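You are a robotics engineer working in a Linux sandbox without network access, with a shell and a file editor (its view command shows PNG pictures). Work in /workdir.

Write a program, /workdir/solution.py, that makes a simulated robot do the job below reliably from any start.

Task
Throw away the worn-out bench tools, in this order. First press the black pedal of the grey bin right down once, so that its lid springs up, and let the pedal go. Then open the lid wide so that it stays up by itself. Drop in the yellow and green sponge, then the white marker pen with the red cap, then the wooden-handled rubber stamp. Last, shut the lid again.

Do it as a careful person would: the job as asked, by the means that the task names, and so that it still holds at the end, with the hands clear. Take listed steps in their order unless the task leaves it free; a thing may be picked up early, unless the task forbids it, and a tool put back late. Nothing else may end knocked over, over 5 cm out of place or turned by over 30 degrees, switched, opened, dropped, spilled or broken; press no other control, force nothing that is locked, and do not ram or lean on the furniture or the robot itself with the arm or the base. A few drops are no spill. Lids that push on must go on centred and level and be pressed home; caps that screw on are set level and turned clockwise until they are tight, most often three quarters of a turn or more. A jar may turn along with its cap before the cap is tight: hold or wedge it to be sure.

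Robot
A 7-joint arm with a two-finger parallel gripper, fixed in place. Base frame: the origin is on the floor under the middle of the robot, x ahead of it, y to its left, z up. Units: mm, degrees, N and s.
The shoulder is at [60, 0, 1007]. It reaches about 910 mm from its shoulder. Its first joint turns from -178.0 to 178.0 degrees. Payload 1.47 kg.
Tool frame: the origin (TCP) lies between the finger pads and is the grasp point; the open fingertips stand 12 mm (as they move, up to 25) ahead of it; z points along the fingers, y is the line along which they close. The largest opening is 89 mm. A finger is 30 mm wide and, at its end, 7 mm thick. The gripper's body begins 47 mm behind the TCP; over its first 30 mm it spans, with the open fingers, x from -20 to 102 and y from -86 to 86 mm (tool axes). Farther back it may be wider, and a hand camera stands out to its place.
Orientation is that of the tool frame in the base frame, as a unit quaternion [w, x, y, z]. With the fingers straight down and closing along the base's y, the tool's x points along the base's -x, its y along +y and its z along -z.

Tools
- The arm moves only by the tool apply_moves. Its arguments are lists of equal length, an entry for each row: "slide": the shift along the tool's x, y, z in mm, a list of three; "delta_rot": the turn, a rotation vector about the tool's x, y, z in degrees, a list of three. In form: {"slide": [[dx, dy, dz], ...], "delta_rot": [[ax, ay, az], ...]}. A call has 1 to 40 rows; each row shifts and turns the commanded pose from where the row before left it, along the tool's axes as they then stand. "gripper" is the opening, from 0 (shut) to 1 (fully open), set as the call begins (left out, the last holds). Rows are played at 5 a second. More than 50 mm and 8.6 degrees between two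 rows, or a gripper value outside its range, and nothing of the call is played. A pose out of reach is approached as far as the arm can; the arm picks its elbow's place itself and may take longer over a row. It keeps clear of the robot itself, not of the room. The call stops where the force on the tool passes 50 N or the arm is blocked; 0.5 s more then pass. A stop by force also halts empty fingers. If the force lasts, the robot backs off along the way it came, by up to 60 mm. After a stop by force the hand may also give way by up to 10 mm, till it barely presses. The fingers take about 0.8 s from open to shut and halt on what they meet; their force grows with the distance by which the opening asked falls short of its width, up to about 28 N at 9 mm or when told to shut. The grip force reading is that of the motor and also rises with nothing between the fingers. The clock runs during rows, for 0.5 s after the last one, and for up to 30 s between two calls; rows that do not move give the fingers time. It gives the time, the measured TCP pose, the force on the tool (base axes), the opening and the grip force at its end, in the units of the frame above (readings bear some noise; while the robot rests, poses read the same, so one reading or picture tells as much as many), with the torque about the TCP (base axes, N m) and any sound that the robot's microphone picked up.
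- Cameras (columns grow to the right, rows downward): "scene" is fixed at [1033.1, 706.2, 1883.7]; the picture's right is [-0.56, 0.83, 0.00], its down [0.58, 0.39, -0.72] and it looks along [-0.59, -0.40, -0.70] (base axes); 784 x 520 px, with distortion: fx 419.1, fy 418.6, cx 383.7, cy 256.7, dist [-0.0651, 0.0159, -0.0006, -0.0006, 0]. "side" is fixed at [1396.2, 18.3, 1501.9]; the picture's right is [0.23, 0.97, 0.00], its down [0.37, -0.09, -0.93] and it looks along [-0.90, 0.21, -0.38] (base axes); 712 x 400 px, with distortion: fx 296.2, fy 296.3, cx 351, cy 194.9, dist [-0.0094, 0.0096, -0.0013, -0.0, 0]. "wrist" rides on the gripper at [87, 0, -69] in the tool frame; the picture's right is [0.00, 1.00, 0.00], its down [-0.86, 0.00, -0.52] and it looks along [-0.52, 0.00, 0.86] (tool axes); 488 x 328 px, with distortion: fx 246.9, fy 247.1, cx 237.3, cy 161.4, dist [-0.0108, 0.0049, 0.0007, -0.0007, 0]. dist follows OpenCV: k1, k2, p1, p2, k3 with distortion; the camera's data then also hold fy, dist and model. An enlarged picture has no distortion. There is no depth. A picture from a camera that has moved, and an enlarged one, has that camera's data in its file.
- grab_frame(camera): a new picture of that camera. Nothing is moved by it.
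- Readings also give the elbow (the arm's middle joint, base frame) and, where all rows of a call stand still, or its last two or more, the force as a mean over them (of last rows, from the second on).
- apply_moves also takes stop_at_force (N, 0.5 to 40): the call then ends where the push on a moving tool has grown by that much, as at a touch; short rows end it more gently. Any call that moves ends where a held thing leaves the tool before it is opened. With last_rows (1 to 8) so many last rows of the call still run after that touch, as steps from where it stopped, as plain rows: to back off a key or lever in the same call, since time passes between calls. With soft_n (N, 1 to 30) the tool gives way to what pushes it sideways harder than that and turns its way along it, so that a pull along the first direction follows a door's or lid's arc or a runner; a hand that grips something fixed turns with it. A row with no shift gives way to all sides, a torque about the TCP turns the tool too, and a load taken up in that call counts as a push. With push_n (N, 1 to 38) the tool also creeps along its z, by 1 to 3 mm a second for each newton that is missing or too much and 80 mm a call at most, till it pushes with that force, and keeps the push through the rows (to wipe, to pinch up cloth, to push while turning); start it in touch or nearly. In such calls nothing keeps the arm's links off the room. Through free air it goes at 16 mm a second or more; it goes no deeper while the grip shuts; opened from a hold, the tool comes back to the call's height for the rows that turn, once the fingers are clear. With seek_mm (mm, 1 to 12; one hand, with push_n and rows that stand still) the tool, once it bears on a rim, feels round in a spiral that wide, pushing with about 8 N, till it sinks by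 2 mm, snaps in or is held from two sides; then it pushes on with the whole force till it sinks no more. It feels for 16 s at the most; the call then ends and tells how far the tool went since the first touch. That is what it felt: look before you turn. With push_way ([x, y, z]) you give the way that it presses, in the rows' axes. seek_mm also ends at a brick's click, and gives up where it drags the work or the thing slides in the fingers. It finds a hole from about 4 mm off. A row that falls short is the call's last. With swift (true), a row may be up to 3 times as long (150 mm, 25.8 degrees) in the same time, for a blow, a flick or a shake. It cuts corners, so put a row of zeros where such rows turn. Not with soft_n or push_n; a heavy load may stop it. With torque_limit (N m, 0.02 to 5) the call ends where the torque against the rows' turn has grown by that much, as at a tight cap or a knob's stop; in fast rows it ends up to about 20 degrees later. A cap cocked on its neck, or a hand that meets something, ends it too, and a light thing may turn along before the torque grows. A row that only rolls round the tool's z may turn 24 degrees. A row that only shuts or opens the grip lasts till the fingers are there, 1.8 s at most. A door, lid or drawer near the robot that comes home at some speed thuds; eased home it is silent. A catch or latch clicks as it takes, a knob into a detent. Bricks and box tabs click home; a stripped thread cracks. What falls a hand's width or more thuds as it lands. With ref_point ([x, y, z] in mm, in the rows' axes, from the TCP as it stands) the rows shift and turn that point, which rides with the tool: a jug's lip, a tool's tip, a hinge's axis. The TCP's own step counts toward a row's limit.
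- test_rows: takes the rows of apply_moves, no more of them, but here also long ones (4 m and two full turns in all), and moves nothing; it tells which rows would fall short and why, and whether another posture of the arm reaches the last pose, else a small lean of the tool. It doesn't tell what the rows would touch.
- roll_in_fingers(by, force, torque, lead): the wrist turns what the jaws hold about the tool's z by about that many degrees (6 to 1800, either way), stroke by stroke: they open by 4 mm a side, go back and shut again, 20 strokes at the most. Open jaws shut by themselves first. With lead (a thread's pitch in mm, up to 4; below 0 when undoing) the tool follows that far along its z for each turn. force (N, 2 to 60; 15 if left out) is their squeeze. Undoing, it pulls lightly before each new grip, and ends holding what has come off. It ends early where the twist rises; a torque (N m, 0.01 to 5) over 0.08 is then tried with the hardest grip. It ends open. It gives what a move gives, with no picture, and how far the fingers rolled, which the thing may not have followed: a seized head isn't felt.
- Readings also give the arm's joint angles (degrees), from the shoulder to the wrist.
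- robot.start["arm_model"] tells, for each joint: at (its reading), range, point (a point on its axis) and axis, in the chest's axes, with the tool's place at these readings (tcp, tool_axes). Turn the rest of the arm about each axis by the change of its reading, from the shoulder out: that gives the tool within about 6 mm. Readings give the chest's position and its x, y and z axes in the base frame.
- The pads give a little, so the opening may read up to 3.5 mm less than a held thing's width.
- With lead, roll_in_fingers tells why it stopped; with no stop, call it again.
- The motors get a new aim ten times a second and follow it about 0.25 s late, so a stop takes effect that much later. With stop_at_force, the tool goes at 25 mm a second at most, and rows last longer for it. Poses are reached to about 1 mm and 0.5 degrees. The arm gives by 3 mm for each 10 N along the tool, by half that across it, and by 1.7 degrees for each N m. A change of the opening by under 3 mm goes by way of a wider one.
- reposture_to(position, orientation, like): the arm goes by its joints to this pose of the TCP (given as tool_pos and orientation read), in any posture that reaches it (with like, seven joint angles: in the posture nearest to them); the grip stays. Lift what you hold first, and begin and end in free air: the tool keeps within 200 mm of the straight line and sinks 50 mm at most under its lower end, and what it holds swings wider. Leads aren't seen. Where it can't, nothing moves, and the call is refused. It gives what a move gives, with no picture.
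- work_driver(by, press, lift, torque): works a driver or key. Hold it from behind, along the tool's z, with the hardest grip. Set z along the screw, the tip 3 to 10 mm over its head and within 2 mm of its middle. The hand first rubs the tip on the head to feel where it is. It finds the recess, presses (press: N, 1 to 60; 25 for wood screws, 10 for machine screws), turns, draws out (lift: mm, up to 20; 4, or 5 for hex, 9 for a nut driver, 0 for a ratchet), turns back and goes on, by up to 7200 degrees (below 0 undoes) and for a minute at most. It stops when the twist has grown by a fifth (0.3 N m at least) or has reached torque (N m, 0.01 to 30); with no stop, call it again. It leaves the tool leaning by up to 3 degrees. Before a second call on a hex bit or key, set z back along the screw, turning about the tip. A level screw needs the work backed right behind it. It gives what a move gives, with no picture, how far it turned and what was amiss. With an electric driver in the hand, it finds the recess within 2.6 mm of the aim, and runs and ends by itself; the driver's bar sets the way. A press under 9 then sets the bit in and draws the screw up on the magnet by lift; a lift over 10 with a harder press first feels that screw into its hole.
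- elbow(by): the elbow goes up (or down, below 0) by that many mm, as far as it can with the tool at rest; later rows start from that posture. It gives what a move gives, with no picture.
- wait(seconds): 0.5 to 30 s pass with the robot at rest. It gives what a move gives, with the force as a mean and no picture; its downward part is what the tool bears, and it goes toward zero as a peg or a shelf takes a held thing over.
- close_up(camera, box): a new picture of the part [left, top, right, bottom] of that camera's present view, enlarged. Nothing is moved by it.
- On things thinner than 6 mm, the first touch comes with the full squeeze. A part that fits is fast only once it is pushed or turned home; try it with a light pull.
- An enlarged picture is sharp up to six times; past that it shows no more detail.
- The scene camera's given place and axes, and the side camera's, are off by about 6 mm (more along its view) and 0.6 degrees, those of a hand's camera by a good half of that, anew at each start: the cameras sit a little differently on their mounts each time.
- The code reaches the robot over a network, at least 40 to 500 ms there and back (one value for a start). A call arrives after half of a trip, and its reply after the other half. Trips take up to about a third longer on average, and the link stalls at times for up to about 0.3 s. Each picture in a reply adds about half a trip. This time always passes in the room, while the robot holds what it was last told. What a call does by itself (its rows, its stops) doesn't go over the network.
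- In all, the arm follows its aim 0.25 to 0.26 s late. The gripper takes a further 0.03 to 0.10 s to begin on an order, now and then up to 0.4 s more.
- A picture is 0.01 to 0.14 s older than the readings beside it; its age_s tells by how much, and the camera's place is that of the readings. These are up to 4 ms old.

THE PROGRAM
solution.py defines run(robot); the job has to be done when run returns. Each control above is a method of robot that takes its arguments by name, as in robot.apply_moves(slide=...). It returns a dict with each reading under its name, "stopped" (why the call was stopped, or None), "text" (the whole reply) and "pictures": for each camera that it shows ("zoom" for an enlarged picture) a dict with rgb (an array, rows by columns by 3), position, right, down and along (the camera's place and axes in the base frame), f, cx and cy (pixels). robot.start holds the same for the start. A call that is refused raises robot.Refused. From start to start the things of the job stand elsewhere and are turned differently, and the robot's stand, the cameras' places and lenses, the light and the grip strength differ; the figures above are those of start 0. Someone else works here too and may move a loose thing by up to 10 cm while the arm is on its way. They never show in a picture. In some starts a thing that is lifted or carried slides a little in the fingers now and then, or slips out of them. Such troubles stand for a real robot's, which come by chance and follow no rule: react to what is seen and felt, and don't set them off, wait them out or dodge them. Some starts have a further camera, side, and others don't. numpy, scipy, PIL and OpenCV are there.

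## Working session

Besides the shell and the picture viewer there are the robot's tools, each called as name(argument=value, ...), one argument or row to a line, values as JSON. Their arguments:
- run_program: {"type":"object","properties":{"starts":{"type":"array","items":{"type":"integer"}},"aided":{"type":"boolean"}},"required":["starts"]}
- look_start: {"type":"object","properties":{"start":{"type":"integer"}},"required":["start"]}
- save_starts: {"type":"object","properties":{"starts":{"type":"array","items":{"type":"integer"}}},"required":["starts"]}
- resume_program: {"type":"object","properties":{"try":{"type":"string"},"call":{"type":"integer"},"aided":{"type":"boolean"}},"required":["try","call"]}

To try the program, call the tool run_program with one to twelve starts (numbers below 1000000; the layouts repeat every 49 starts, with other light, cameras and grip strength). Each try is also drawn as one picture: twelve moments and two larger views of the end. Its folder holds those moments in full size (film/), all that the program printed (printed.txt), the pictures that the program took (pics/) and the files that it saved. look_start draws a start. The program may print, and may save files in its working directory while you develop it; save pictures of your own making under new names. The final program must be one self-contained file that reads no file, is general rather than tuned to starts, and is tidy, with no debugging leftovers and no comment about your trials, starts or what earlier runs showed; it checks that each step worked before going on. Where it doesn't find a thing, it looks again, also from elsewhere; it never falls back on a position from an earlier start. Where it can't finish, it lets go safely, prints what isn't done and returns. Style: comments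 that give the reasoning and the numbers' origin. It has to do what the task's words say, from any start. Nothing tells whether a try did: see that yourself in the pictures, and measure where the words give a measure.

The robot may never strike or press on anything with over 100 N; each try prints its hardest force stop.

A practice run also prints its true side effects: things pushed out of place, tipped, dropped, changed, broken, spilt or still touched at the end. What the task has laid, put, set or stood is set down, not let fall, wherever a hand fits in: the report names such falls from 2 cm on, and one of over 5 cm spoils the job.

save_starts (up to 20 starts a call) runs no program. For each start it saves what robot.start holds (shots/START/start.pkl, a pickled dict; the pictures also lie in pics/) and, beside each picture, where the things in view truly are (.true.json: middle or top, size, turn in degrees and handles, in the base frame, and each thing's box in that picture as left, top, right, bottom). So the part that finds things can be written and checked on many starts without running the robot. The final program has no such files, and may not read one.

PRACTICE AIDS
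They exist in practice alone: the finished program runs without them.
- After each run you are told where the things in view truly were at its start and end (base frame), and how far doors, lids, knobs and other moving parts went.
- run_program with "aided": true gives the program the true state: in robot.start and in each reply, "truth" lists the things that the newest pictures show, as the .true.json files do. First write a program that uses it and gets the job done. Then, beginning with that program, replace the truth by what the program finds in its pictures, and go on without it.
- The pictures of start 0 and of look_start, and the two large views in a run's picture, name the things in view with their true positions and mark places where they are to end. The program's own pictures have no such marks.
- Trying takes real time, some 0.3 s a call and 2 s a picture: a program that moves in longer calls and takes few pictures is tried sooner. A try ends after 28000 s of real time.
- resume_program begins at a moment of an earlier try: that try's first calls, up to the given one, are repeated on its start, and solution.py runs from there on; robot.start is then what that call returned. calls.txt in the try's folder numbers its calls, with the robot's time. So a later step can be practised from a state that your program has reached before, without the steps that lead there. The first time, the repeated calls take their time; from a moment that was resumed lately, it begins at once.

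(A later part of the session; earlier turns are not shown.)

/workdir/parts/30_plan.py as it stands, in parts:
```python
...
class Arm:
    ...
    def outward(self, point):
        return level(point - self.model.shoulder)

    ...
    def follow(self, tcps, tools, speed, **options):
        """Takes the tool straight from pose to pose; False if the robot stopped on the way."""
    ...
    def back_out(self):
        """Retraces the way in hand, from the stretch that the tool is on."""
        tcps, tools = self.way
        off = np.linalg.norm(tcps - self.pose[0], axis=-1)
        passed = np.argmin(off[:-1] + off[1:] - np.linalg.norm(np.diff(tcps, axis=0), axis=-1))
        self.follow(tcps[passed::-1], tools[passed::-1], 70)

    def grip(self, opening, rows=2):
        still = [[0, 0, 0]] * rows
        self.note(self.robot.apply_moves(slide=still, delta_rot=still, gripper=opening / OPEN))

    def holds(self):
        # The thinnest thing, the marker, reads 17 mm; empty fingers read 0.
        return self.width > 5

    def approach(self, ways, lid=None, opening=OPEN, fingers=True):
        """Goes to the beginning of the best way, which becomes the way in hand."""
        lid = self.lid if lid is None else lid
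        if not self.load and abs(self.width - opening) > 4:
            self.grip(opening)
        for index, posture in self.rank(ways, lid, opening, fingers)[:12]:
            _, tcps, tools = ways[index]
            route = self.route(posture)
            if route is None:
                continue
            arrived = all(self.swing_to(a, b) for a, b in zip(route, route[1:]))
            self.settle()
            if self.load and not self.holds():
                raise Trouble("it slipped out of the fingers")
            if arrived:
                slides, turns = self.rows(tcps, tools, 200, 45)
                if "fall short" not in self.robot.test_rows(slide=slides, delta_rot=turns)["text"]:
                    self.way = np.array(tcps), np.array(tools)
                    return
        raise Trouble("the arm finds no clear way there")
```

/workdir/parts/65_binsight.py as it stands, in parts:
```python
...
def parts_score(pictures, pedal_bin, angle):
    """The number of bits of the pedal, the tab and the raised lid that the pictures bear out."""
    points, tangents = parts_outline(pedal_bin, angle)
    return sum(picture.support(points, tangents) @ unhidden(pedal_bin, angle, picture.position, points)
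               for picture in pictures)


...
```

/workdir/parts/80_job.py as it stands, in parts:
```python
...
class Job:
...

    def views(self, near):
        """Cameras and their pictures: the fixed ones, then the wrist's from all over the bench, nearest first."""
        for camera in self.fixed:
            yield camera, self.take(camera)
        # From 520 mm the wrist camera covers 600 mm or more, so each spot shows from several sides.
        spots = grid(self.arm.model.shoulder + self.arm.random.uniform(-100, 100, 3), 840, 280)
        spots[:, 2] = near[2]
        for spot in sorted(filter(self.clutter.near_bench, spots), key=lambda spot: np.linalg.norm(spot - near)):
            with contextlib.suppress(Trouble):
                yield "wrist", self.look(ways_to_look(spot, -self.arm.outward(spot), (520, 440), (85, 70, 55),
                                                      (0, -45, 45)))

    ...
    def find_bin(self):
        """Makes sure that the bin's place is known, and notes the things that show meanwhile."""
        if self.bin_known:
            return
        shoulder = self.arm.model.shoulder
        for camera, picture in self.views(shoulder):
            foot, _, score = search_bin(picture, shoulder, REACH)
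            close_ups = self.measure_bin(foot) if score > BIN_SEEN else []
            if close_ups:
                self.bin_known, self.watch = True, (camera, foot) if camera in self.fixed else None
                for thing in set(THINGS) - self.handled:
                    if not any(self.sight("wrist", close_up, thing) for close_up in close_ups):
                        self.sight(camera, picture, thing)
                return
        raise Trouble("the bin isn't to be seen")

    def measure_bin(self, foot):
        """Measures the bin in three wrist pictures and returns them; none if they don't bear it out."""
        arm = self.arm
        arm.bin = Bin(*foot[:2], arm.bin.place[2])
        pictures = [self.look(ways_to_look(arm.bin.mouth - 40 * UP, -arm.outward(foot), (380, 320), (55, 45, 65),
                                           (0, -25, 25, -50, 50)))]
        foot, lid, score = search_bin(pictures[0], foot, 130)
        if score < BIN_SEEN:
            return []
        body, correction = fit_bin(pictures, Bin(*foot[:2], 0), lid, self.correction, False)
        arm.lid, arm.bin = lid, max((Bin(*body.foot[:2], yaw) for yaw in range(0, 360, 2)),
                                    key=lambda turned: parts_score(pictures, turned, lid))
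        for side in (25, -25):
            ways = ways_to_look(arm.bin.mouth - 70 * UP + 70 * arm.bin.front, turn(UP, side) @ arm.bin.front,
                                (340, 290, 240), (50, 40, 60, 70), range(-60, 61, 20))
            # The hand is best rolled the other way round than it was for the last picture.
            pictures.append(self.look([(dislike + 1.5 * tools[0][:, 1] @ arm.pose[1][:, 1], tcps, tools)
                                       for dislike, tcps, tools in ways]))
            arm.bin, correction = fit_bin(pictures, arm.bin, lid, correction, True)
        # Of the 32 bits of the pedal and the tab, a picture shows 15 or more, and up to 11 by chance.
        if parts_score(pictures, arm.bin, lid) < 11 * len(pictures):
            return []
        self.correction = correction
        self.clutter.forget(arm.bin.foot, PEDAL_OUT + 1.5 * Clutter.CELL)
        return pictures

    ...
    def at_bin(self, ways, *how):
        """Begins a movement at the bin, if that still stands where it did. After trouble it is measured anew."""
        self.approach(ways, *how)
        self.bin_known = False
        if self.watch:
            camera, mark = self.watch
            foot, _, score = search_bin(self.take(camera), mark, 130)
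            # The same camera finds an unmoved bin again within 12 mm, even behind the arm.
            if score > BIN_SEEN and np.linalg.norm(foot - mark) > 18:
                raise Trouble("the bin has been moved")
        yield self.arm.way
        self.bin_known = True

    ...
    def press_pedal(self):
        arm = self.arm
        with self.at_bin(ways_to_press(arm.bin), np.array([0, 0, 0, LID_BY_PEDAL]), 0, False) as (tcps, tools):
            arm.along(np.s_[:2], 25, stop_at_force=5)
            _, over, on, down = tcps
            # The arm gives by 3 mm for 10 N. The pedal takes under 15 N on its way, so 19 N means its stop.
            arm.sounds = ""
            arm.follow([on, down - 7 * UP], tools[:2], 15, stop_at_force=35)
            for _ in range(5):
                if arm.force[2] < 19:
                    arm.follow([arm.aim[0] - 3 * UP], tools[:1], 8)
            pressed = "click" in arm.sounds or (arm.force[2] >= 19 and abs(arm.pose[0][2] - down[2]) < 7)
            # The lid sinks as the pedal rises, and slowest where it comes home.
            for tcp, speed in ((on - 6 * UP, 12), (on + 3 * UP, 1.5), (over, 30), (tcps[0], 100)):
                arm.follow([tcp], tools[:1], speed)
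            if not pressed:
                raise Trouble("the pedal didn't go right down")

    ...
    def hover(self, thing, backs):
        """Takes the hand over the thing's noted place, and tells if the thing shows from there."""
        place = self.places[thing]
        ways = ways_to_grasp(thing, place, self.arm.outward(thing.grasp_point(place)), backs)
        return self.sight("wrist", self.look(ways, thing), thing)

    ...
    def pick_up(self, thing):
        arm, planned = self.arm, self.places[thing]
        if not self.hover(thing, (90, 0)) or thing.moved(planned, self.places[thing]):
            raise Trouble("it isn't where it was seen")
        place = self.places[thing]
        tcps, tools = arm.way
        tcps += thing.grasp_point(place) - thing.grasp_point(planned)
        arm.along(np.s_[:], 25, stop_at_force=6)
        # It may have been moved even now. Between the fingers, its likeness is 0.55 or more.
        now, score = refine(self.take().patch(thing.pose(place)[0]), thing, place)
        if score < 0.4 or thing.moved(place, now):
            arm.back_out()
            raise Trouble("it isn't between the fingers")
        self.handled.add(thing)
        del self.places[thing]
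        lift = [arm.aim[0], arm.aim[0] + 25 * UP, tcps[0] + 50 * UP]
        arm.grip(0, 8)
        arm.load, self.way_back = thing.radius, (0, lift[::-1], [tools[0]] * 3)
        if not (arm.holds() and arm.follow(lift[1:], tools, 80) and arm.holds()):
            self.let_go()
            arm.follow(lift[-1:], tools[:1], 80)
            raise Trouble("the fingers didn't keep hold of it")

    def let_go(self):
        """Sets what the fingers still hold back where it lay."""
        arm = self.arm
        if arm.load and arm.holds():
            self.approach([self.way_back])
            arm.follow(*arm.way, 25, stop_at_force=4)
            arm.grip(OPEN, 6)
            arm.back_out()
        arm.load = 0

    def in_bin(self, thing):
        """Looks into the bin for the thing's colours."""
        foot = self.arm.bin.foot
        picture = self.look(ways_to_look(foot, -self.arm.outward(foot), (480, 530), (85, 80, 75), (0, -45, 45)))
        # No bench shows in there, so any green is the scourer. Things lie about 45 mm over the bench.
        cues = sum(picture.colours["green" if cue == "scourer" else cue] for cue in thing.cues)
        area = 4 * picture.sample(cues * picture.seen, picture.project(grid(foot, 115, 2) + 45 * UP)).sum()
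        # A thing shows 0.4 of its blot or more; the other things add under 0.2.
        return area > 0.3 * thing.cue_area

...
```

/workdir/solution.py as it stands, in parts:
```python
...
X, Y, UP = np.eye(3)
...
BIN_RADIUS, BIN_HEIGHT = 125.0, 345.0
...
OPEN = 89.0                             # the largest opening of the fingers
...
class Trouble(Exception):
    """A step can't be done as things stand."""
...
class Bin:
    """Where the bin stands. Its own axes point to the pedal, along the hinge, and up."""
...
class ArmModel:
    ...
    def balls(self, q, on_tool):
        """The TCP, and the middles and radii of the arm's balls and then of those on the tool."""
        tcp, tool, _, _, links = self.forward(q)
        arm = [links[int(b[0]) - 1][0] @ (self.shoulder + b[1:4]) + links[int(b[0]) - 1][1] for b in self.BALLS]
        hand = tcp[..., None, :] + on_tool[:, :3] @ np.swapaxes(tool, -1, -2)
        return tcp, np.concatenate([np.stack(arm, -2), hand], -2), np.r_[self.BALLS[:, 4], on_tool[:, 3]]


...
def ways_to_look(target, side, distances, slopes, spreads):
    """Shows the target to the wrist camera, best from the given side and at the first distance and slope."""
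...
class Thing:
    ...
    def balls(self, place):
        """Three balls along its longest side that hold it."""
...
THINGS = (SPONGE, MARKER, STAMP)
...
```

```bash
cd /workdir && cat > dev/ed.py <<'E'
def sub(f,a,b):
    f='/workdir/parts/'+f if '/' not in f else f
    s=open(f).read(); assert s.count(a)==1,(f,a,s.count(a)); open(f,'w').write(s.replace(a,b))
def between(f,a,b,new):
    f='/workdir/parts/'+f if '/' not in f else f
    s=open(f).read(); assert s.count(a)==1,(f,a,s.count(a)); i=s.index(a); j=s.index(b,i); open(f,'w').write(s[:i]+new+s[j:])
E
cd dev && python - <<'E'
from ed import *
J='80_job.py'
sub(J,'on - 6 * UP, 12), (on + 3 * UP','on - 11 * UP, 12), (on + 2 * UP')
sub(J,'The pedal takes under 15 N on its way','The pedal takes under 13 N on its way')
between(J,'    def approach(self','    def views(','''    def approach(self, ways, *how, target=None, avoid=()):
        """Goes to the beginning of the best way, clear of all the things but the target."""
        self.arm.avoid = [*avoid, *(ball for thing, place in self.places.items() if thing is not target
                                    for ball in thing.balls(place))]
        self.arm.approach(ways, *how)

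    def look(self, ways, **around):
        self.approach(ways, **around)
        return self.take()

''')
sub(J,'self.look(ways, thing), thing)','self.look(ways, target=thing), thing)')
between(J,'        pictures = [self.look(ways_to_look(arm.bin.mouth - 40','        foot, lid, score','''        ways = ways_to_look(arm.bin.mouth - 40 * UP, -arm.outward(foot), (380, 320), (55, 45, 65), range(-50, 51, 25))
        # From afar it may be misplaced by some 40 mm, so the hand keeps out of a ball that much wider.
        pictures = [self.look(ways, avoid=[(*(arm.bin.mouth - 100 * UP), np.hypot(BIN_RADIUS, 100) + 40)])]
''')
sub(J,'''                raise Trouble("the bin has been moved")''','''                self.arm.bin = Bin(*(self.arm.bin.place + foot - mark))
                raise Trouble("the bin has been moved")''')
between(J,'        lift = [arm.aim[0]','    def in_bin(','''        # It is lifted straight up at first, and on till it can swing round without touching the bench.
        arm.way = np.array([tcps[0] + 50 * UP, arm.aim[0] + 25 * UP, arm.aim[0]]), tools[[0, 0, 0]]
        arm.load, self.way_back = thing.radius, (0, *arm.way)
        arm.grip(0, 8)
        if not (arm.holds() and arm.back_out() and arm.holds()):
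            arm.release()
            raise Trouble("the fingers didn't keep hold of it")

    def let_go(self):
        """Sets what the fingers still hold back where it lay."""
        arm = self.arm
        if arm.load and arm.holds():
            self.approach([self.way_back])
            arm.follow(*arm.way, 25, stop_at_force=4)
            arm.release()
        arm.load = 0

''')
sub(J,'''            arm.grip(OPEN, 6)
            arm.load = 0
            arm.back_out()
        if not self.in_bin''','''            arm.release()
        if not self.in_bin''')
P='30_plan.py'
sub(P,'        self.follow(tcps[passed::-1]','        return self.follow(tcps[passed::-1]')
sub(P,'''    def holds(self):''','''    def release(self):
        self.grip(OPEN, 6)
        self.load = 0
        self.back_out()

    def holds(self):''')
sub(J,'for thing in set(THINGS) - self.handled:','for thing in (thing for thing in THINGS if thing not in self.handled):')
E
cat > /workdir/dev/shim.py <<'E'


# ======== development shim
import pickle,time,builtins,traceback
LINES=[]; TAGS=['start']
np.set_printoptions(precision=1,suppress=True,linewidth=200)
def log(*a,show=False):
    LINES.append(' '.join(map(str,a)))
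    if show: builtins.print(LINES[-1][:160])
class Spy:
    def __init__(s,robot):
        s.r=robot; s.start=robot.start; s.Refused=robot.Refused; s.data=[]; s.t=0; s.take(robot.start); s.ref=0; s.heard=[]
    def take(s,r):
        if 'grip_width' in r: s.width=r['grip_width']; s.read={k:r[k] for k in ('tool_pos','orientation','joint angles')}; s.t=r['time']
        for k,c in r.get('pictures',{}).items():
            log('  PIC',len(s.data),k)
            s.data.append(dict(tag=TAGS[-1],cam=k,pic={**c,'rgb':cv2.imencode('.png',c['rgb'])[1]},truth={},width=s.width,read=s.read))
    def __getattr__(s,n):
        def f(**kw):
            try: r=getattr(s.r,n)(**kw)
            except s.Refused as e: s.ref+=1; log('REFUSED',n,e,np.array(kw.get('position',0))); raise
            s.take(r)
            if n=='test_rows':
                if 'fall short' in r['text']: log('SHORT',TAGS[-1],r['text'],show=True)
            elif 'tool_pos' in r and n!='grab_frame':
                log('  ',TAGS[-1],n[:5],r['time'],np.array(r['tool_pos']),'F',r['contact_force'],'w',r['grip_width'],np.array(r['joint angles']).astype(int),'dq %.0f'%abs(np.array(r['joint angles'])-kw['like']).max() if 'like' in kw else '',r.get('heard',''))
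                if r.get('heard'): s.heard.append(TAGS[-1][:5]+':'+r['heard'])
                if r['stopped']: log('STOP',TAGS[-1],r['time'],r['stopped'][:70],show=True)
            return r
        return f
def _tag(name):
    g=getattr(Job,name)
    def f(self,*a,**k):
        TAGS.append(name+''.join('_'+x.name[:6] for x in a if isinstance(x,Thing))); log('>',TAGS[-1])
        try:
            r=g(self,*a,**k); log('<',TAGS[-1],len(r) if isinstance(r,list) else r)
            if name=='measure_bin': log('BIN',self.arm.bin.place,self.correction,'parts %.0f'%parts_score(r,self.arm.bin,self.arm.lid or 0))
            return r
        finally: TAGS.pop()
    setattr(Job,name,f)
for _n in 'find_bin measure_bin look_at_lid press_pedal open_lid shut_lid find pick_up in_bin throw_away'.split(): _tag(_n)
_s,_r,_b=sightings,refine,search_bin; _in=[0]
def sightings(p,t,*a):
    _in[0]=1; t0=time.time(); F=_s(p,t,*a); _in[0]=0; log('  SIGHT',t.name[:6],'%.1fs'%(time.time()-t0),*['%s %.2f'%f for f in F[:3]]); return F
def refine(p,t,pl):
    r=_r(p,t,pl)
    if not _in[0]: log('  REFINE',t.name[:6],'%s %.2f'%r)
    return r
def search_bin(p,m,reach):
    r=_b(p,m,reach); log('  SEARCH',reach,'%s %s %.2f'%r,'off %.0f'%np.linalg.norm((r[0]-m)[:2])); return r
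def _init(self,*a): Exception.__init__(self,*a); log('TROUBLE',TAGS[-1],*a,show=True)
Trouble.__init__=_init
_run=run
def print(s): log(s); builtins.print(s[:5] if s.startswith('Done') else s)
#HOOKS
def run(robot):
    robot=Spy(robot)
    try: _run(robot)
    except Exception: log(traceback.format_exc()); raise
    finally:
        builtins.print('t',robot.t,'refused',robot.ref,*[h for h in robot.heard if not h.startswith('throw')])
        pickle.dump(robot.data,open('data.pkl','wb')); open('log.txt','w').write('\n'.join(LINES))
E
cat > /workdir/dev/build.sh <<'E'
#!/bin/bash
# build.sh dev [hooks.py] | final
cd /workdir
if [ "$1" = final ]; then cat parts/*.py > solution.py; else cat parts/*.py dev/shim.py $2 > solution.py; fi
python -c "import runpy; runpy.run_path('solution.py')" && (python -m pyflakes solution.py 2>/dev/null | head -5; wc -l solution.py)
E
chmod +x /workdir/dev/build.sh; /workdir/dev/build.sh dev
```

```text
1407 solution.py
```

run_program(
  starts=[49,811,911,107],
)

```text
start 49: the program ran to its end; ended at 311 s after 144 calls; force stops 0; side effects: none; picture: runs/011_start49/film.png
truly, at the start (base frame, mm): pedal middle [426.0, 274.0, 799.0], turned to -0.0 degrees (shut 0.0, open 6.0); pedal bin lid middle [380.0, 415.0, 1123.0], turned to -0.0 degrees (shut 0.0, open 94.0); sponge middle [742.0, 61.0, 776.0]; marker pen middle [502.0, 148.0, 769.0], turned -45.0 degrees; rubber stamp middle [787.0, 327.0, 799.0], turned -75.0 degrees
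truly, at the end (base frame, mm): pedal middle [426.0, 274.0, 799.0], turned to -0.0 degrees (shut 0.0, open 6.0); pedal bin lid middle [380.0, 416.0, 1123.0], turned to -0.0 degrees (shut 0.0, open 94.0); sponge middle [390.0, 420.0, 800.0]; marker pen middle [376.0, 440.0, 823.0], turned -132.0 degrees; rubber stamp middle [467.0, 409.0, 800.0], turned -163.0 degrees
truly, parts that move: pedal turns from 0 (shut) to 6 (open) degrees: -0 at the start, -0 to 6.5 on the way, -0 at the end; pedal bin lid turns from 0 (shut) to 94 (open) degrees: -0 at the start, -0 to 94 on the way, -0 at the end
Done:
t 309.4 refused 0 press:click press:thud

start 811: the program ran to its end; ended at 260 s after 151 calls; force stops 0; side effects: none; picture: runs/011_start811/film.png
truly, at the start (base frame, mm): pedal middle [223.0, 393.0, 799.0], turned to -0.0 degrees (shut 0.0, open 6.0); pedal bin lid middle [273.0, 534.0, 1123.0], turned to -0.0 degrees (shut 0.0, open 94.0); sponge middle [660.0, 28.0, 776.0]; marker pen middle [431.0, 148.0, 769.0], turned -45.0 degrees; rubber stamp middle [472.0, 358.0, 799.0], turned -130.0 degrees
truly, at the end (base frame, mm): pedal middle [223.0, 393.0, 799.0], turned to -0.0 degrees (shut 0.0, open 6.0); pedal bin lid middle [273.0, 534.0, 1123.0], turned to -0.0 degrees (shut 0.0, open 94.0); sponge middle [273.0, 537.0, 800.0]; marker pen middle [292.0, 538.0, 825.0], turned -108.0 degrees; rubber stamp middle [212.0, 475.0, 806.0], turned 142.0 degrees
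truly, parts that move: pedal turns from 0 (shut) to 6 (open) degrees: -0 at the start, -0 to 6.5 on the way, -0 at the end; pedal bin lid turns from 0 (shut) to 94 (open) degrees: -0 at the start, -0 to 94 on the way, -0 at the end
Done:
t 260.0 refused 1 press:click

start 911: the program ran to its end; ended at 299 s after 159 calls; force stops 0; side effects: none; picture: runs/011_start911/film.png
truly, at the start (base frame, mm): pedal middle [272.0, 275.0, 799.0], turned to -0.0 degrees (shut 0.0, open 6.0); pedal bin lid middle [283.0, 423.0, 1123.0], turned to -0.0 degrees (shut 0.0, open 94.0); sponge middle [556.0, -81.0, 776.0]; marker pen middle [431.0, 78.0, 769.0], turned -45.0 degrees; rubber stamp middle [767.0, 210.0, 799.0], turned -37.0 degrees
truly, at the end (base frame, mm): pedal middle [272.0, 275.0, 799.0], turned to -0.0 degrees (shut 0.0, open 6.0); pedal bin lid middle [283.0, 423.0, 1123.0], turned to -0.0 degrees (shut 0.0, open 94.0); sponge middle [317.0, 398.0, 817.0]; marker pen middle [250.0, 497.0, 794.0], turned 29.0 degrees; rubber stamp middle [248.0, 417.0, 806.0], turned 178.0 degrees
truly, parts that move: pedal turns from 0 (shut) to 6 (open) degrees: -0 at the start, -0 to 6.5 on the way, -0 at the end; pedal bin lid turns from 0 (shut) to 94 (open) degrees: -0 at the start, -0 to 94 on the way, -0 at the end
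Done:
t 297.9 refused 4 press:click press:thud

start 107: the program ran to its end; ended at 271 s after 148 calls; force stops 0; side effects: none; picture: runs/011_start107/film.png
truly, at the start (base frame, mm): pedal middle [512.0, -192.0, 799.0], turned to -0.0 degrees (shut 0.0, open 6.0); pedal bin lid middle [610.0, -79.0, 1123.0], turned to -0.0 degrees (shut 0.0, open 94.0); sponge middle [364.0, -305.0, 776.0]; marker pen middle [255.0, -255.0, 769.0], turned -135.0 degrees; rubber stamp middle [347.0, -646.0, 799.0], turned -54.0 degrees
truly, at the end (base frame, mm): pedal middle [513.0, -192.0, 799.0], turned to -0.0 degrees (shut 0.0, open 6.0); pedal bin lid middle [610.0, -79.0, 1123.0], turned to -0.0 degrees (shut 0.0, open 94.0); sponge middle [613.0, -82.0, 803.0]; marker pen middle [663.0, -147.0, 794.0], turned -144.0 degrees; rubber stamp middle [576.0, -61.0, 814.0], turned -157.0 degrees
truly, parts that move: pedal turns from 0 (shut) to 6 (open) degrees: -0 at the start, -0 to 6.5 on the way, -0 at the end; pedal bin lid turns from 0 (shut) to 94 (open) degrees: -0 at the start, -0 to 94 on the way, -0 at the end
Done:
t 270.5 refused 1 press:click
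```

View /workdir/runs/011_start811/film.png

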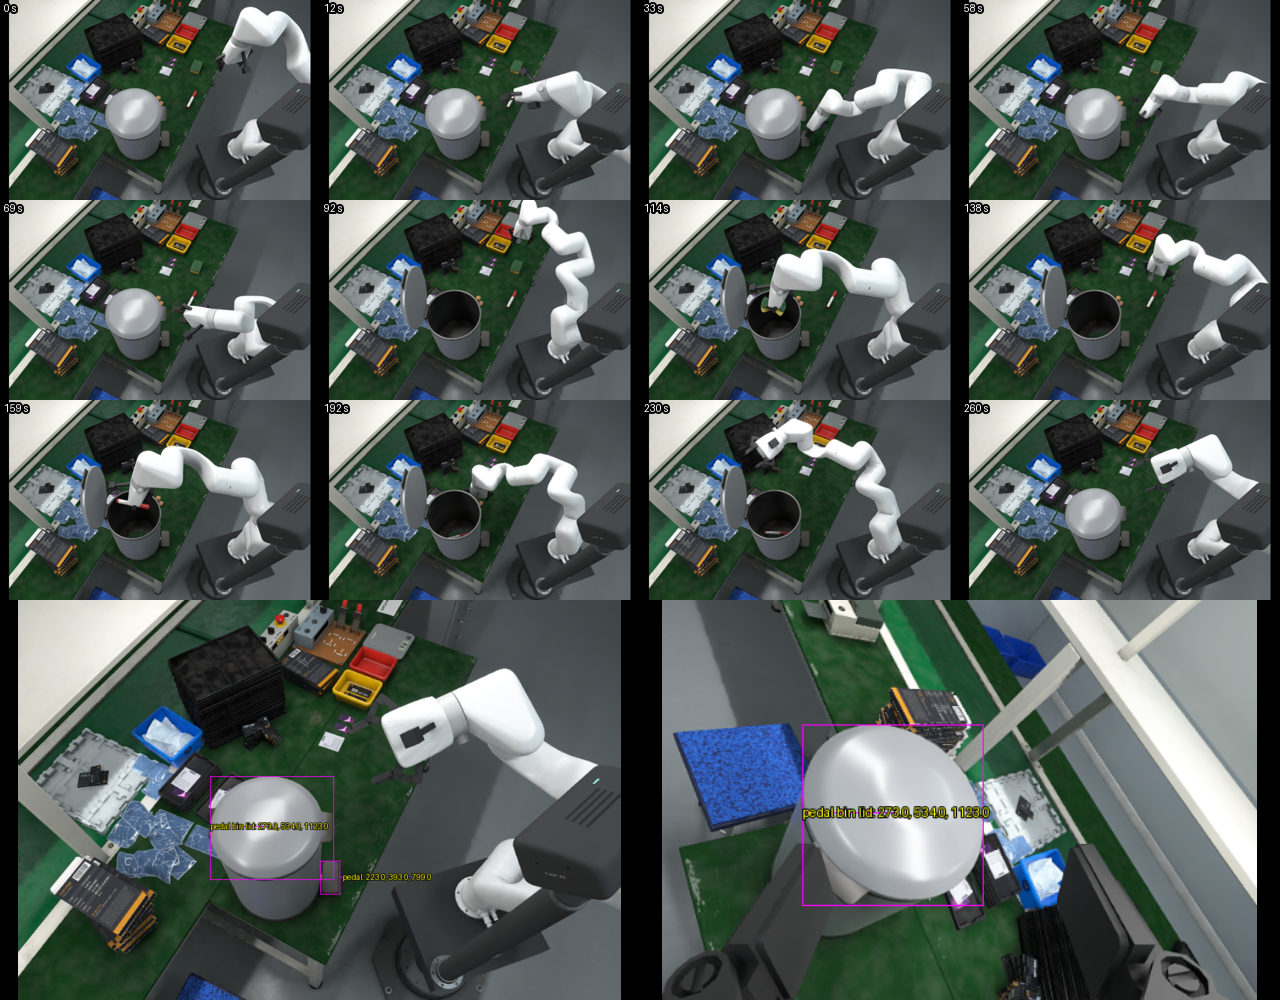

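```bash
cd /workdir && grep -v -E "repos|wait|PIC|^>" runs/011_start911/log.txt | cut -c1-135 | grep -v -E "^   (open_lid|throw|pick_up|look_at|measure|shut_lid)"; grep -h "press_pedal apply" runs/011_start49/log.txt | cut -c1-140
```

```text
  SEARCH 910.0 [259.8 437.8 760. ] 0 0.85 off 482
  SEARCH 130 [283.8 425.8 760. ] 0 0.71 off 27
< measure_bin 3
BIN [281.9 422.6 266. ] [-2.3  1.6 -3.9  0.2 -0.1  0.2] parts 81
  SIGHT sponge 0.2s
  SIGHT sponge 0.0s
  SIGHT sponge 0.1s
  SIGHT sponge 0.4s [532.9 -77.3 173.    0.    0. ] 0.82
  SIGHT marker 0.0s
  SIGHT marker 0.0s
  SIGHT marker 0.0s
  SIGHT marker 0.2s [408.6  84.7 314.    0.    0. ] 0.80
  SIGHT rubber 0.2s [754.9 228.    7.    0.    2. ] 0.31
  SIGHT rubber 0.0s
  SIGHT rubber 0.1s [772.4 209.8 146.    0.    0. ] 0.78
< find_bin None
   press_pedal apply 27.3 [ 247.6  192.2 1220.3] F [0.0, -0.5, 0.3] w 0.0 [   7  -49   -2  127   44   98 -145]  
  SEARCH 130 [259.8 437.8 760. ] 0 0.85 off 0
   press_pedal apply 37.4 [281.2 253.  846.8] F [-0.5, 0.4, 0.2] w 0.0 [ 17  -3   9 146  45  60 -50]  
   press_pedal apply 42.2 [282.  253.2 795.6] F [-1.3, 1.3, 12.4] w 0.0 [ 18   5   9 146  49  53 -57]  click
   press_pedal apply 43.3 [282.  253.1 795.3] F [-2.9, -2.5, 19.6] w 0.0 [ 18   6   9 146  49  53 -57]  
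   press_pedal apply 46.4 [280.6 252.  818.6] F [-3.2, -2.2, 9.4] w 0.0 [ 18   1   9 147  46  56 -53]  
   press_pedal apply 55.1 [280.9 251.9 827.6] F [0.8, -0.6, 0.2] w 0.0 [ 18   0   9 147  46  57 -52]  thud
   press_pedal apply 56.6 [280.7 253.1 828.6] F [0.0, 0.6, -0.6] w 0.0 [ 18   0   9 147  46  57 -52]  
   press_pedal apply 58.1 [280.7 253.1 846.7] F [0.0, -1.0, 0.8] w 0.0 [ 17  -3   9 146  45  60 -50]  
   press_pedal apply 60.1 [319.8 187.  914.9] F [-0.5, 0.4, -0.1] w 0.0 [ 10  -9   2 139  34  76 -49]  
< press_pedal None
< find_bin None
< look_at_lid 0
  SEARCH 130 [259.8 437.8 760. ] 0 0.85 off 0
< look_at_lid 94.0
< open_lid None
< find_bin None
  SIGHT sponge 0.2s [556.7 -82.1  -5.    0.    0. ] 0.84
  REFINE sponge [557.3 -82.3 175.    0.    0. ] 0.83
< find_sponge True
  SIGHT sponge 0.2s [557.1 -81.   -5.    0.    0. ] 0.80
  REFINE sponge [557.3 -81.5  -5.    0.    0. ] 0.80
  REFINE sponge [557.1 -79.7  -5.    0.    0. ] 0.60
< pick_up_sponge None
  SEARCH 130 [265.8 437.8 760. ] 94.0 0.74 off 6
< in_bin_sponge True
< throw_away_sponge None
< find_bin None
  SIGHT marker 0.4s [432.9  75.9 315.    0.    0. ] 0.85 [403.3 106.  134.    0.    0. ] 0.57
  REFINE marker [432.9  75.9 315.    0.    0. ] 0.83
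< find_marker True
  SIGHT marker 0.3s [432.   76.2 315.    0.    0. ] 0.84 [410.  98. 135.   0.   0.] 0.47
  REFINE marker [431.7  75.9 314.    0.    0. ] 0.84
  REFINE marker [431.1  75.9 314.    0.    0. ] 0.83
< pick_up_marker None
  SEARCH 130 [261.8 435.8 760. ] 94.0 0.80 off 3
< in_bin_marker True
< throw_away_marker None
< find_bin None
  SIGHT rubber 0.1s [769.3 208.2 145.    0.    0. ] 0.86
  REFINE rubber [769.3 208.6 144.    0.    0. ] 0.85
< find_rubber True
  SIGHT rubber 0.2s [769.5 207.1 323.    0.    0. ] 0.87
  REFINE rubber [770.5 206.9 143.    0.    0. ] 0.87
  REFINE rubber [768.8 206.5 323.    0.    0. ] 0.82
< pick_up_rubber None
  SEARCH 130 [261.8 435.8 760. ] 94.0 0.79 off 3
< in_bin_rubber True
< throw_away_rubber None
< find_bin None
  SEARCH 130 [261.8 435.8 760. ] 94.0 0.89 off 3
< look_at_lid 0
< shut_lid None
Done: the three things are in the bin and its lid is shut.
   press_pedal apply 28.8 [ 415.4  163.  1196.9] F [-0.2, 0.1, 0.2] w 0.0 [  -4  -13   -3  109   55  103 -138]  
   press_pedal apply 40.4 [425.1 254.3 846.4] F [-0.3, -0.6, -1.3] w 0.0 [ 13   0  12 144  74  34 -31]  
   press_pedal apply 45.3 [425.4 254.8 795.7] F [-4.4, -2.4, 14.1] w 0.0 [ 13  10  13 142  84  31 -44]  click
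   press_pedal apply 46.6 [425.4 254.8 795.5] F [-3.1, -1.6, 17.4] w 0.0 [ 12  10  13 142  84  31 -44]  
   press_pedal apply 48.0 [425.5 254.7 795.3] F [-8.1, -3.5, 26.5] w 0.0 [ 12  10  12 142  84  31 -44]  
   press_pedal apply 51.5 [425.1 252.9 818.5] F [-2.8, -3.5, 9.3] w 0.0 [ 13   5  12 143  79  32 -38]  
   press_pedal apply 60.5 [425.2 254.6 826.5] F [0.7, -0.9, 0.0] w 0.0 [ 13   4  12 143  77  32 -35]  thud
   press_pedal apply 62.2 [425.5 254.7 827.5] F [0.5, 0.4, 0.1] w 0.0 [ 13   4  12 143  77  32 -35]  
   press_pedal apply 64.0 [424.9 254.7 844.9] F [-0.2, -0.3, -1.0] w 0.0 [ 13   1  12 144  74  33 -31]  
   press_pedal apply 66.1 [426.2 173.3 914.1] F [-0.1, -0.3, 0.3] w 0.0 [  4 -13   4 147  56  49 -22]  
```

run_program(
  starts=[1010,1060,1110,1160,1210,1260,1275,1325,1375,1425,1475,1525],
)

```text
start 1010: the program ran to its end; ended at 306 s after 164 calls; force stops 0; side effects: none; picture: runs/012_start1010/film.png
truly, at the start (base frame, mm): pedal middle [464.0, 483.0, 799.0], turned to -0.0 degrees (shut 0.0, open 6.0); pedal bin lid middle [332.0, 552.0, 1123.0], turned to -0.0 degrees (shut 0.0, open 94.0); sponge middle [385.0, -4.0, 776.0]; marker pen middle [260.0, 250.0, 769.0], turned -90.0 degrees; rubber stamp middle [468.0, 200.0, 799.0], turned 9.0 degrees
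truly, at the end (base frame, mm): pedal middle [464.0, 483.0, 799.0], turned to -0.0 degrees (shut 0.0, open 6.0); pedal bin lid middle [332.0, 552.0, 1123.0], turned to -0.0 degrees (shut 0.0, open 94.0); sponge middle [335.0, 551.0, 800.0]; marker pen middle [362.0, 599.0, 863.0], turned -120.0 degrees; rubber stamp middle [291.0, 499.0, 800.0], turned -146.0 degrees
truly, parts that move: pedal turns from 0 (shut) to 6 (open) degrees: -0 at the start, -0 to 6.5 on the way, -0 at the end; pedal bin lid turns from 0 (shut) to 94 (open) degrees: -0 at the start, -0 to 94 on the way, -0 at the end
TROUBLE pick_up_marker it isn't between the fingers
Done:
t 305.6 refused 0 press:click press:thud

start 1060: the program ran to its end; ended at 312 s after 170 calls; force stops 0; side effects: none; picture: runs/012_start1060/film.png
truly, at the start (base frame, mm): pedal middle [169.0, 515.0, 799.0], turned to -0.0 degrees (shut 0.0, open 6.0); pedal bin lid middle [315.0, 546.0, 1123.0], turned to -0.0 degrees (shut 0.0, open 94.0); sponge middle [329.0, 86.0, 776.0]; marker pen middle [260.0, 250.0, 769.0], turned -90.0 degrees; rubber stamp middle [422.0, 317.0, 799.0], turned -120.0 degrees
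truly, at the end (base frame, mm): pedal middle [169.0, 515.0, 799.0], turned to -0.0 degrees (shut 0.0, open 6.0); pedal bin lid middle [315.0, 546.0, 1123.0], turned to -0.0 degrees (shut 0.0, open 94.0); sponge middle [268.0, 561.0, 817.0]; marker pen middle [291.0, 546.0, 794.0], turned 54.0 degrees; rubber stamp middle [382.0, 550.0, 800.0], turned 137.0 degrees
truly, parts that move: pedal turns from 0 (shut) to 6 (open) degrees: -0 at the start, -0 to 6.5 on the way, -0 at the end; pedal bin lid turns from 0 (shut) to 94 (open) degrees: -0 at the start, -0 to 94 on the way, -0 at the end
Done:
t 312.0 refused 1 press:click press:thud

start 1110: the program ran to its end; ended at 319 s after 149 calls; force stops 0; side effects: none; picture: runs/012_start1110/film.png
truly, at the start (base frame, mm): pedal middle [457.0, 402.0, 799.0], turned to -0.0 degrees (shut 0.0, open 6.0); pedal bin lid middle [370.0, 522.0, 1123.0], turned to -0.0 degrees (shut 0.0, open 94.0); sponge middle [409.0, 140.0, 776.0]; marker pen middle [260.0, 250.0, 769.0], turned -90.0 degrees; rubber stamp middle [509.0, 225.0, 799.0], turned -53.0 degrees
truly, at the end (base frame, mm): pedal middle [458.0, 402.0, 799.0], turned to -0.0 degrees (shut 0.0, open 6.0); pedal bin lid middle [370.0, 522.0, 1123.0], turned to -0.0 degrees (shut 0.0, open 94.0); sponge middle [365.0, 501.0, 800.0]; marker pen middle [426.0, 585.0, 792.0], turned 141.0 degrees; rubber stamp middle [372.0, 513.0, 855.0], turned -101.0 degrees
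truly, parts that move: pedal turns from 0 (shut) to 6 (open) degrees: -0 at the start, -0 to 6.5 on the way, -0 at the end; pedal bin lid turns from 0 (shut) to 94 (open) degrees: -0 at the start, -0 to 94 on the way, -0 at the end
Done:
t 318.2 refused 0 press:click press:thud shut_:thud

start 1160: the program ran to its end; ended at 286 s after 147 calls; force stops 0; side effects: none; picture: runs/012_start1160/film.png
truly, at the start (base frame, mm): pedal middle [309.0, -389.0, 799.0], turned to -0.0 degrees (shut 0.0, open 6.0); pedal bin lid middle [444.0, -452.0, 1123.0], turned to -0.0 degrees (shut 0.0, open 94.0); sponge middle [76.0, -442.0, 776.0]; marker pen middle [50.0, -360.0, 769.0], turned -180.0 degrees; rubber stamp middle [72.0, -626.0, 799.0], turned 108.0 degrees
truly, at the end (base frame, mm): pedal middle [309.0, -389.0, 799.0], turned to -0.0 degrees (shut 0.0, open 6.0); pedal bin lid middle [444.0, -452.0, 1123.0], turned to -0.0 degrees (shut 0.0, open 94.0); sponge middle [417.0, -402.0, 800.0]; marker pen middle [442.0, -493.0, 792.0], turned 142.0 degrees; rubber stamp middle [432.0, -529.0, 803.0], turned 22.0 degrees
truly, parts that move: pedal turns from 0 (shut) to 6 (open) degrees: -0 at the start, -0 to 6.5 on the way, -0 at the end; pedal bin lid turns from 0 (shut) to 94 (open) degrees: -0 at the start, -0 to 94 on the way, -0 at the end
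Done:
t 285.3 refused 1 press:click press:thud

start 1210: the program ran to its end; ended at 293 s after 146 calls; force stops 0; side effects: none; picture: runs/012_start1210/film.png
truly, at the start (base frame, mm): pedal middle [566.0, 290.0, 799.0], turned to -0.0 degrees (shut 0.0, open 6.0); pedal bin lid middle [495.0, 420.0, 1123.0], turned to -0.0 degrees (shut 0.0, open 94.0); sponge middle [397.0, -107.0, 776.0]; marker pen middle [360.0, 100.0, 769.0], turned -90.0 degrees; rubber stamp middle [689.0, -39.0, 799.0], turned 79.0 degrees
truly, at the end (base frame, mm): pedal middle [567.0, 290.0, 799.0], turned to -0.0 degrees (shut 0.0, open 6.0); pedal bin lid middle [495.0, 420.0, 1123.0], turned to -0.0 degrees (shut 0.0, open 94.0); sponge middle [517.0, 430.0, 800.0]; marker pen middle [574.0, 448.0, 793.0], turned -72.0 degrees; rubber stamp middle [454.0, 378.0, 800.0], turned -155.0 degrees
truly, parts that move: pedal turns from 0 (shut) to 6 (open) degrees: -0 at the start, -0 to 6.5 on the way, -0 at the end; pedal bin lid turns from 0 (shut) to 94 (open) degrees: -0 at the start, -0 to 94 on the way, -0 at the end
Done:
t 292.5 refused 0 press:click press:thud

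start 1260: the program ran to its end; ended at 266 s after 150 calls; force stops 0; side effects: none; picture: runs/012_start1260/film.png
truly, at the start (base frame, mm): pedal middle [355.0, 368.0, 799.0], turned to -0.0 degrees (shut 0.0, open 6.0); pedal bin lid middle [295.0, 505.0, 1123.0], turned to -0.0 degrees (shut 0.0, open 94.0); sponge middle [636.0, 270.0, 776.0]; marker pen middle [502.0, 148.0, 769.0], turned -45.0 degrees; rubber stamp middle [729.0, 142.0, 799.0], turned 134.0 degrees
truly, at the end (base frame, mm): pedal middle [355.0, 368.0, 799.0], turned to -0.0 degrees (shut 0.0, open 6.0); pedal bin lid middle [295.0, 505.0, 1123.0], turned to -0.0 degrees (shut 0.0, open 94.0); sponge middle [295.0, 516.0, 800.0]; marker pen middle [289.0, 528.0, 824.0], turned -82.0 degrees; rubber stamp middle [374.0, 489.0, 826.0], turned 82.0 degrees
truly, parts that move: pedal turns from 0 (shut) to 6 (open) degrees: -0 at the start, -0 to 6.5 on the way, -0 at the end; pedal bin lid turns from 0 (shut) to 94 (open) degrees: -0 at the start, -0 to 94 on the way, -0 at the end
Done:
t 266.0 refused 0 press:click

start 1275: the program ran to its end; ended at 283 s after 146 calls; force stops 0; side effects: none; picture: runs/012_start1275/film.png
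truly, at the start (base frame, mm): pedal middle [584.0, 384.0, 799.0], turned to -0.0 degrees (shut 0.0, open 6.0); pedal bin lid middle [454.0, 456.0, 1123.0], turned to -0.0 degrees (shut 0.0, open 94.0); sponge middle [635.0, 70.0, 776.0]; marker pen middle [360.0, 100.0, 769.0], turned -90.0 degrees; rubber stamp middle [543.0, 85.0, 799.0], turned 72.0 degrees
truly, at the end (base frame, mm): pedal middle [584.0, 384.0, 799.0], turned to -0.0 degrees (shut 0.0, open 6.0); pedal bin lid middle [454.0, 457.0, 1123.0], turned to -0.0 degrees (shut 0.0, open 94.0); sponge middle [431.0, 401.0, 800.0]; marker pen middle [503.0, 396.0, 793.0], turned -136.0 degrees; rubber stamp middle [514.0, 511.0, 800.0], turned -146.0 degrees
truly, parts that move: pedal turns from 0 (shut) to 6 (open) degrees: -0 at the start, -0 to 6.5 on the way, -0 at the end; pedal bin lid turns from 0 (shut) to 94 (open) degrees: -0 at the start, -0 to 94 on the way, -0 at the end
Done:
t 281.8 refused 0 press:click press:thud

start 1325: the program ran to its end; ended at 254 s after 146 calls; force stops 0; side effects: none; picture: runs/012_start1325/film.png
truly, at the start (base frame, mm): pedal middle [561.0, 57.0, 799.0], turned to -0.0 degrees (shut 0.0, open 6.0); pedal bin lid middle [633.0, 187.0, 1123.0], turned to -0.0 degrees (shut 0.0, open 94.0); sponge middle [828.0, -206.0, 776.0]; marker pen middle [510.0, -200.0, 769.0], turned -90.0 degrees; rubber stamp middle [667.0, -425.0, 799.0], turned 19.0 degrees
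truly, at the end (base frame, mm): pedal middle [561.0, 57.0, 799.0], turned to -0.0 degrees (shut 0.0, open 6.0); pedal bin lid middle [634.0, 187.0, 1123.0], turned to -0.0 degrees (shut 0.0, open 94.0); sponge middle [595.0, 147.0, 800.0]; marker pen middle [702.0, 148.0, 794.0], turned -126.0 degrees; rubber stamp middle [683.0, 250.0, 806.0], turned -44.0 degrees
truly, parts that move: pedal turns from 0 (shut) to 6 (open) degrees: -0 at the start, -0 to 6.5 on the way, -0 at the end; pedal bin lid turns from 0 (shut) to 94 (open) degrees: -0 at the start, -0 to 94 on the way, -0 at the end
TROUBLE throw_away_sponge it slipped out of the fingers
Done:
t 253.4 refused 0 press:click press:thud in_bi:thud

start 1375: the program ran to its end; ended at 276 s after 151 calls; force stops 0; side effects: none; picture: runs/012_start1375/film.png
truly, at the start (base frame, mm): pedal middle [448.0, 419.0, 799.0], turned to -0.0 degrees (shut 0.0, open 6.0); pedal bin lid middle [380.0, 552.0, 1123.0], turned to -0.0 degrees (shut 0.0, open 94.0); sponge middle [272.0, -1.0, 776.0]; marker pen middle [260.0, 250.0, 769.0], turned -90.0 degrees; rubber stamp middle [523.0, 274.0, 799.0], turned -147.0 degrees
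truly, at the end (base frame, mm): pedal middle [448.0, 419.0, 799.0], turned to -0.0 degrees (shut 0.0, open 6.0); pedal bin lid middle [381.0, 552.0, 1123.0], turned to -0.0 degrees (shut 0.0, open 94.0); sponge middle [425.0, 578.0, 800.0]; marker pen middle [366.0, 545.0, 792.0], turned -52.0 degrees; rubber stamp middle [335.0, 495.0, 806.0], turned 9.0 degrees
truly, parts that move: pedal turns from 0 (shut) to 6 (open) degrees: -0 at the start, -0 to 6.5 on the way, -0 at the end; pedal bin lid turns from 0 (shut) to 94 (open) degrees: -0 at the start, -0 to 94 on the way, -0 at the end
Done:
t 274.9 refused 0 press:click

start 1425: the program ran to its end; ended at 316 s after 186 calls; force stops 0; side effects: none; picture: runs/012_start1425/film.png
truly, at the start (base frame, mm): pedal middle [564.0, 276.0, 799.0], turned to -0.0 degrees (shut 0.0, open 6.0); pedal bin lid middle [474.0, 394.0, 1123.0], turned to -0.0 degrees (shut 0.0, open 94.0); sponge middle [479.0, -4.0, 776.0]; marker pen middle [360.0, 50.0, 769.0], turned -90.0 degrees; rubber stamp middle [651.0, 110.0, 799.0], turned -110.0 degrees
truly, at the end (base frame, mm): pedal middle [564.0, 276.0, 799.0], turned to -0.0 degrees (shut 0.0, open 6.0); pedal bin lid middle [474.0, 394.0, 1123.0], turned to -0.0 degrees (shut 0.0, open 94.0); sponge middle [515.0, 344.0, 800.0]; marker pen middle [419.0, 424.0, 792.0], turned -125.0 degrees; rubber stamp middle [439.0, 450.0, 809.0], turned -123.0 degrees
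truly, parts that move: pedal turns from 0 (shut) to 6 (open) degrees: -0 at the start, -0 to 6.5 on the way, -0 at the end; pedal bin lid turns from 0 (shut) to 94 (open) degrees: -0 at the start, -0 to 94 on the way, -0 at the end
STOP pick_up_marker 149.2 stopped in row 11: the held thing left the tool; the commanded pose is
TROUBLE pick_up_marker the fingers didn't keep hold of it
TROUBLE pick_up_marker it isn't between the fingers
Done:
t 315.4 refused 0 press:click press:thud pick_:thud shut_:thud

start 1475: the program ran to its end; ended at 263 s after 146 calls; force stops 0; side effects: none; picture: runs/012_start1475/film.png
truly, at the start (base frame, mm): pedal middle [452.0, 387.0, 799.0], turned to -0.0 degrees (shut 0.0, open 6.0); pedal bin lid middle [476.0, 534.0, 1123.0], turned to -0.0 degrees (shut 0.0, open 94.0); sponge middle [382.0, 108.0, 776.0]; marker pen middle [260.0, 350.0, 769.0], turned -90.0 degrees; rubber stamp middle [577.0, 306.0, 799.0], turned -103.0 degrees
truly, at the end (base frame, mm): pedal middle [452.0, 387.0, 799.0], turned to -0.0 degrees (shut 0.0, open 6.0); pedal bin lid middle [476.0, 534.0, 1123.0], turned to -0.0 degrees (shut 0.0, open 94.0); sponge middle [488.0, 544.0, 800.0]; marker pen middle [421.0, 598.0, 793.0], turned -140.0 degrees; rubber stamp middle [440.0, 461.0, 806.0], turned 168.0 degrees
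truly, parts that move: pedal turns from 0 (shut) to 6 (open) degrees: -0 at the start, -0 to 6.5 on the way, -0 at the end; pedal bin lid turns from 0 (shut) to 94 (open) degrees: -0 at the start, -0 to 94 on the way, -0 at the end
Done:
t 262.8 refused 0 press:click

start 1525: the program ran to its end; ended at 257 s after 144 calls; force stops 0; side effects: none; picture: runs/012_start1525/film.png
truly, at the start (base frame, mm): pedal middle [500.0, 159.0, 799.0], turned to -0.0 degrees (shut 0.0, open 6.0); pedal bin lid middle [485.0, 307.0, 1123.0], turned to -0.0 degrees (shut 0.0, open 94.0); sponge middle [427.0, -162.0, 776.0]; marker pen middle [360.0, 0.0, 769.0], turned -90.0 degrees; rubber stamp middle [537.0, -150.0, 799.0], turned -45.0 degrees; pedal bin middle [485.0, 308.0, 932.0], turned 6.0 degrees
truly, at the end (base frame, mm): pedal middle [500.0, 159.0, 799.0], turned to -0.0 degrees (shut 0.0, open 6.0); pedal bin lid middle [485.0, 307.0, 1123.0], turned to -0.0 degrees (shut 0.0, open 94.0); sponge middle [494.0, 271.0, 800.0]; marker pen middle [469.0, 364.0, 792.0], turned -138.0 degrees; rubber stamp middle [476.0, 371.0, 809.0], turned 53.0 degrees
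truly, parts that move: pedal turns from 0 (shut) to 6 (open) degrees: -0 at the start, -0 to 6.5 on the way, -0 at the end; pedal bin lid turns from 0 (shut) to 94 (open) degrees: -0 at the start, -0 to 94 on the way, -0 at the end
Done:
t 256.5 refused 0 press:click press:thud
```

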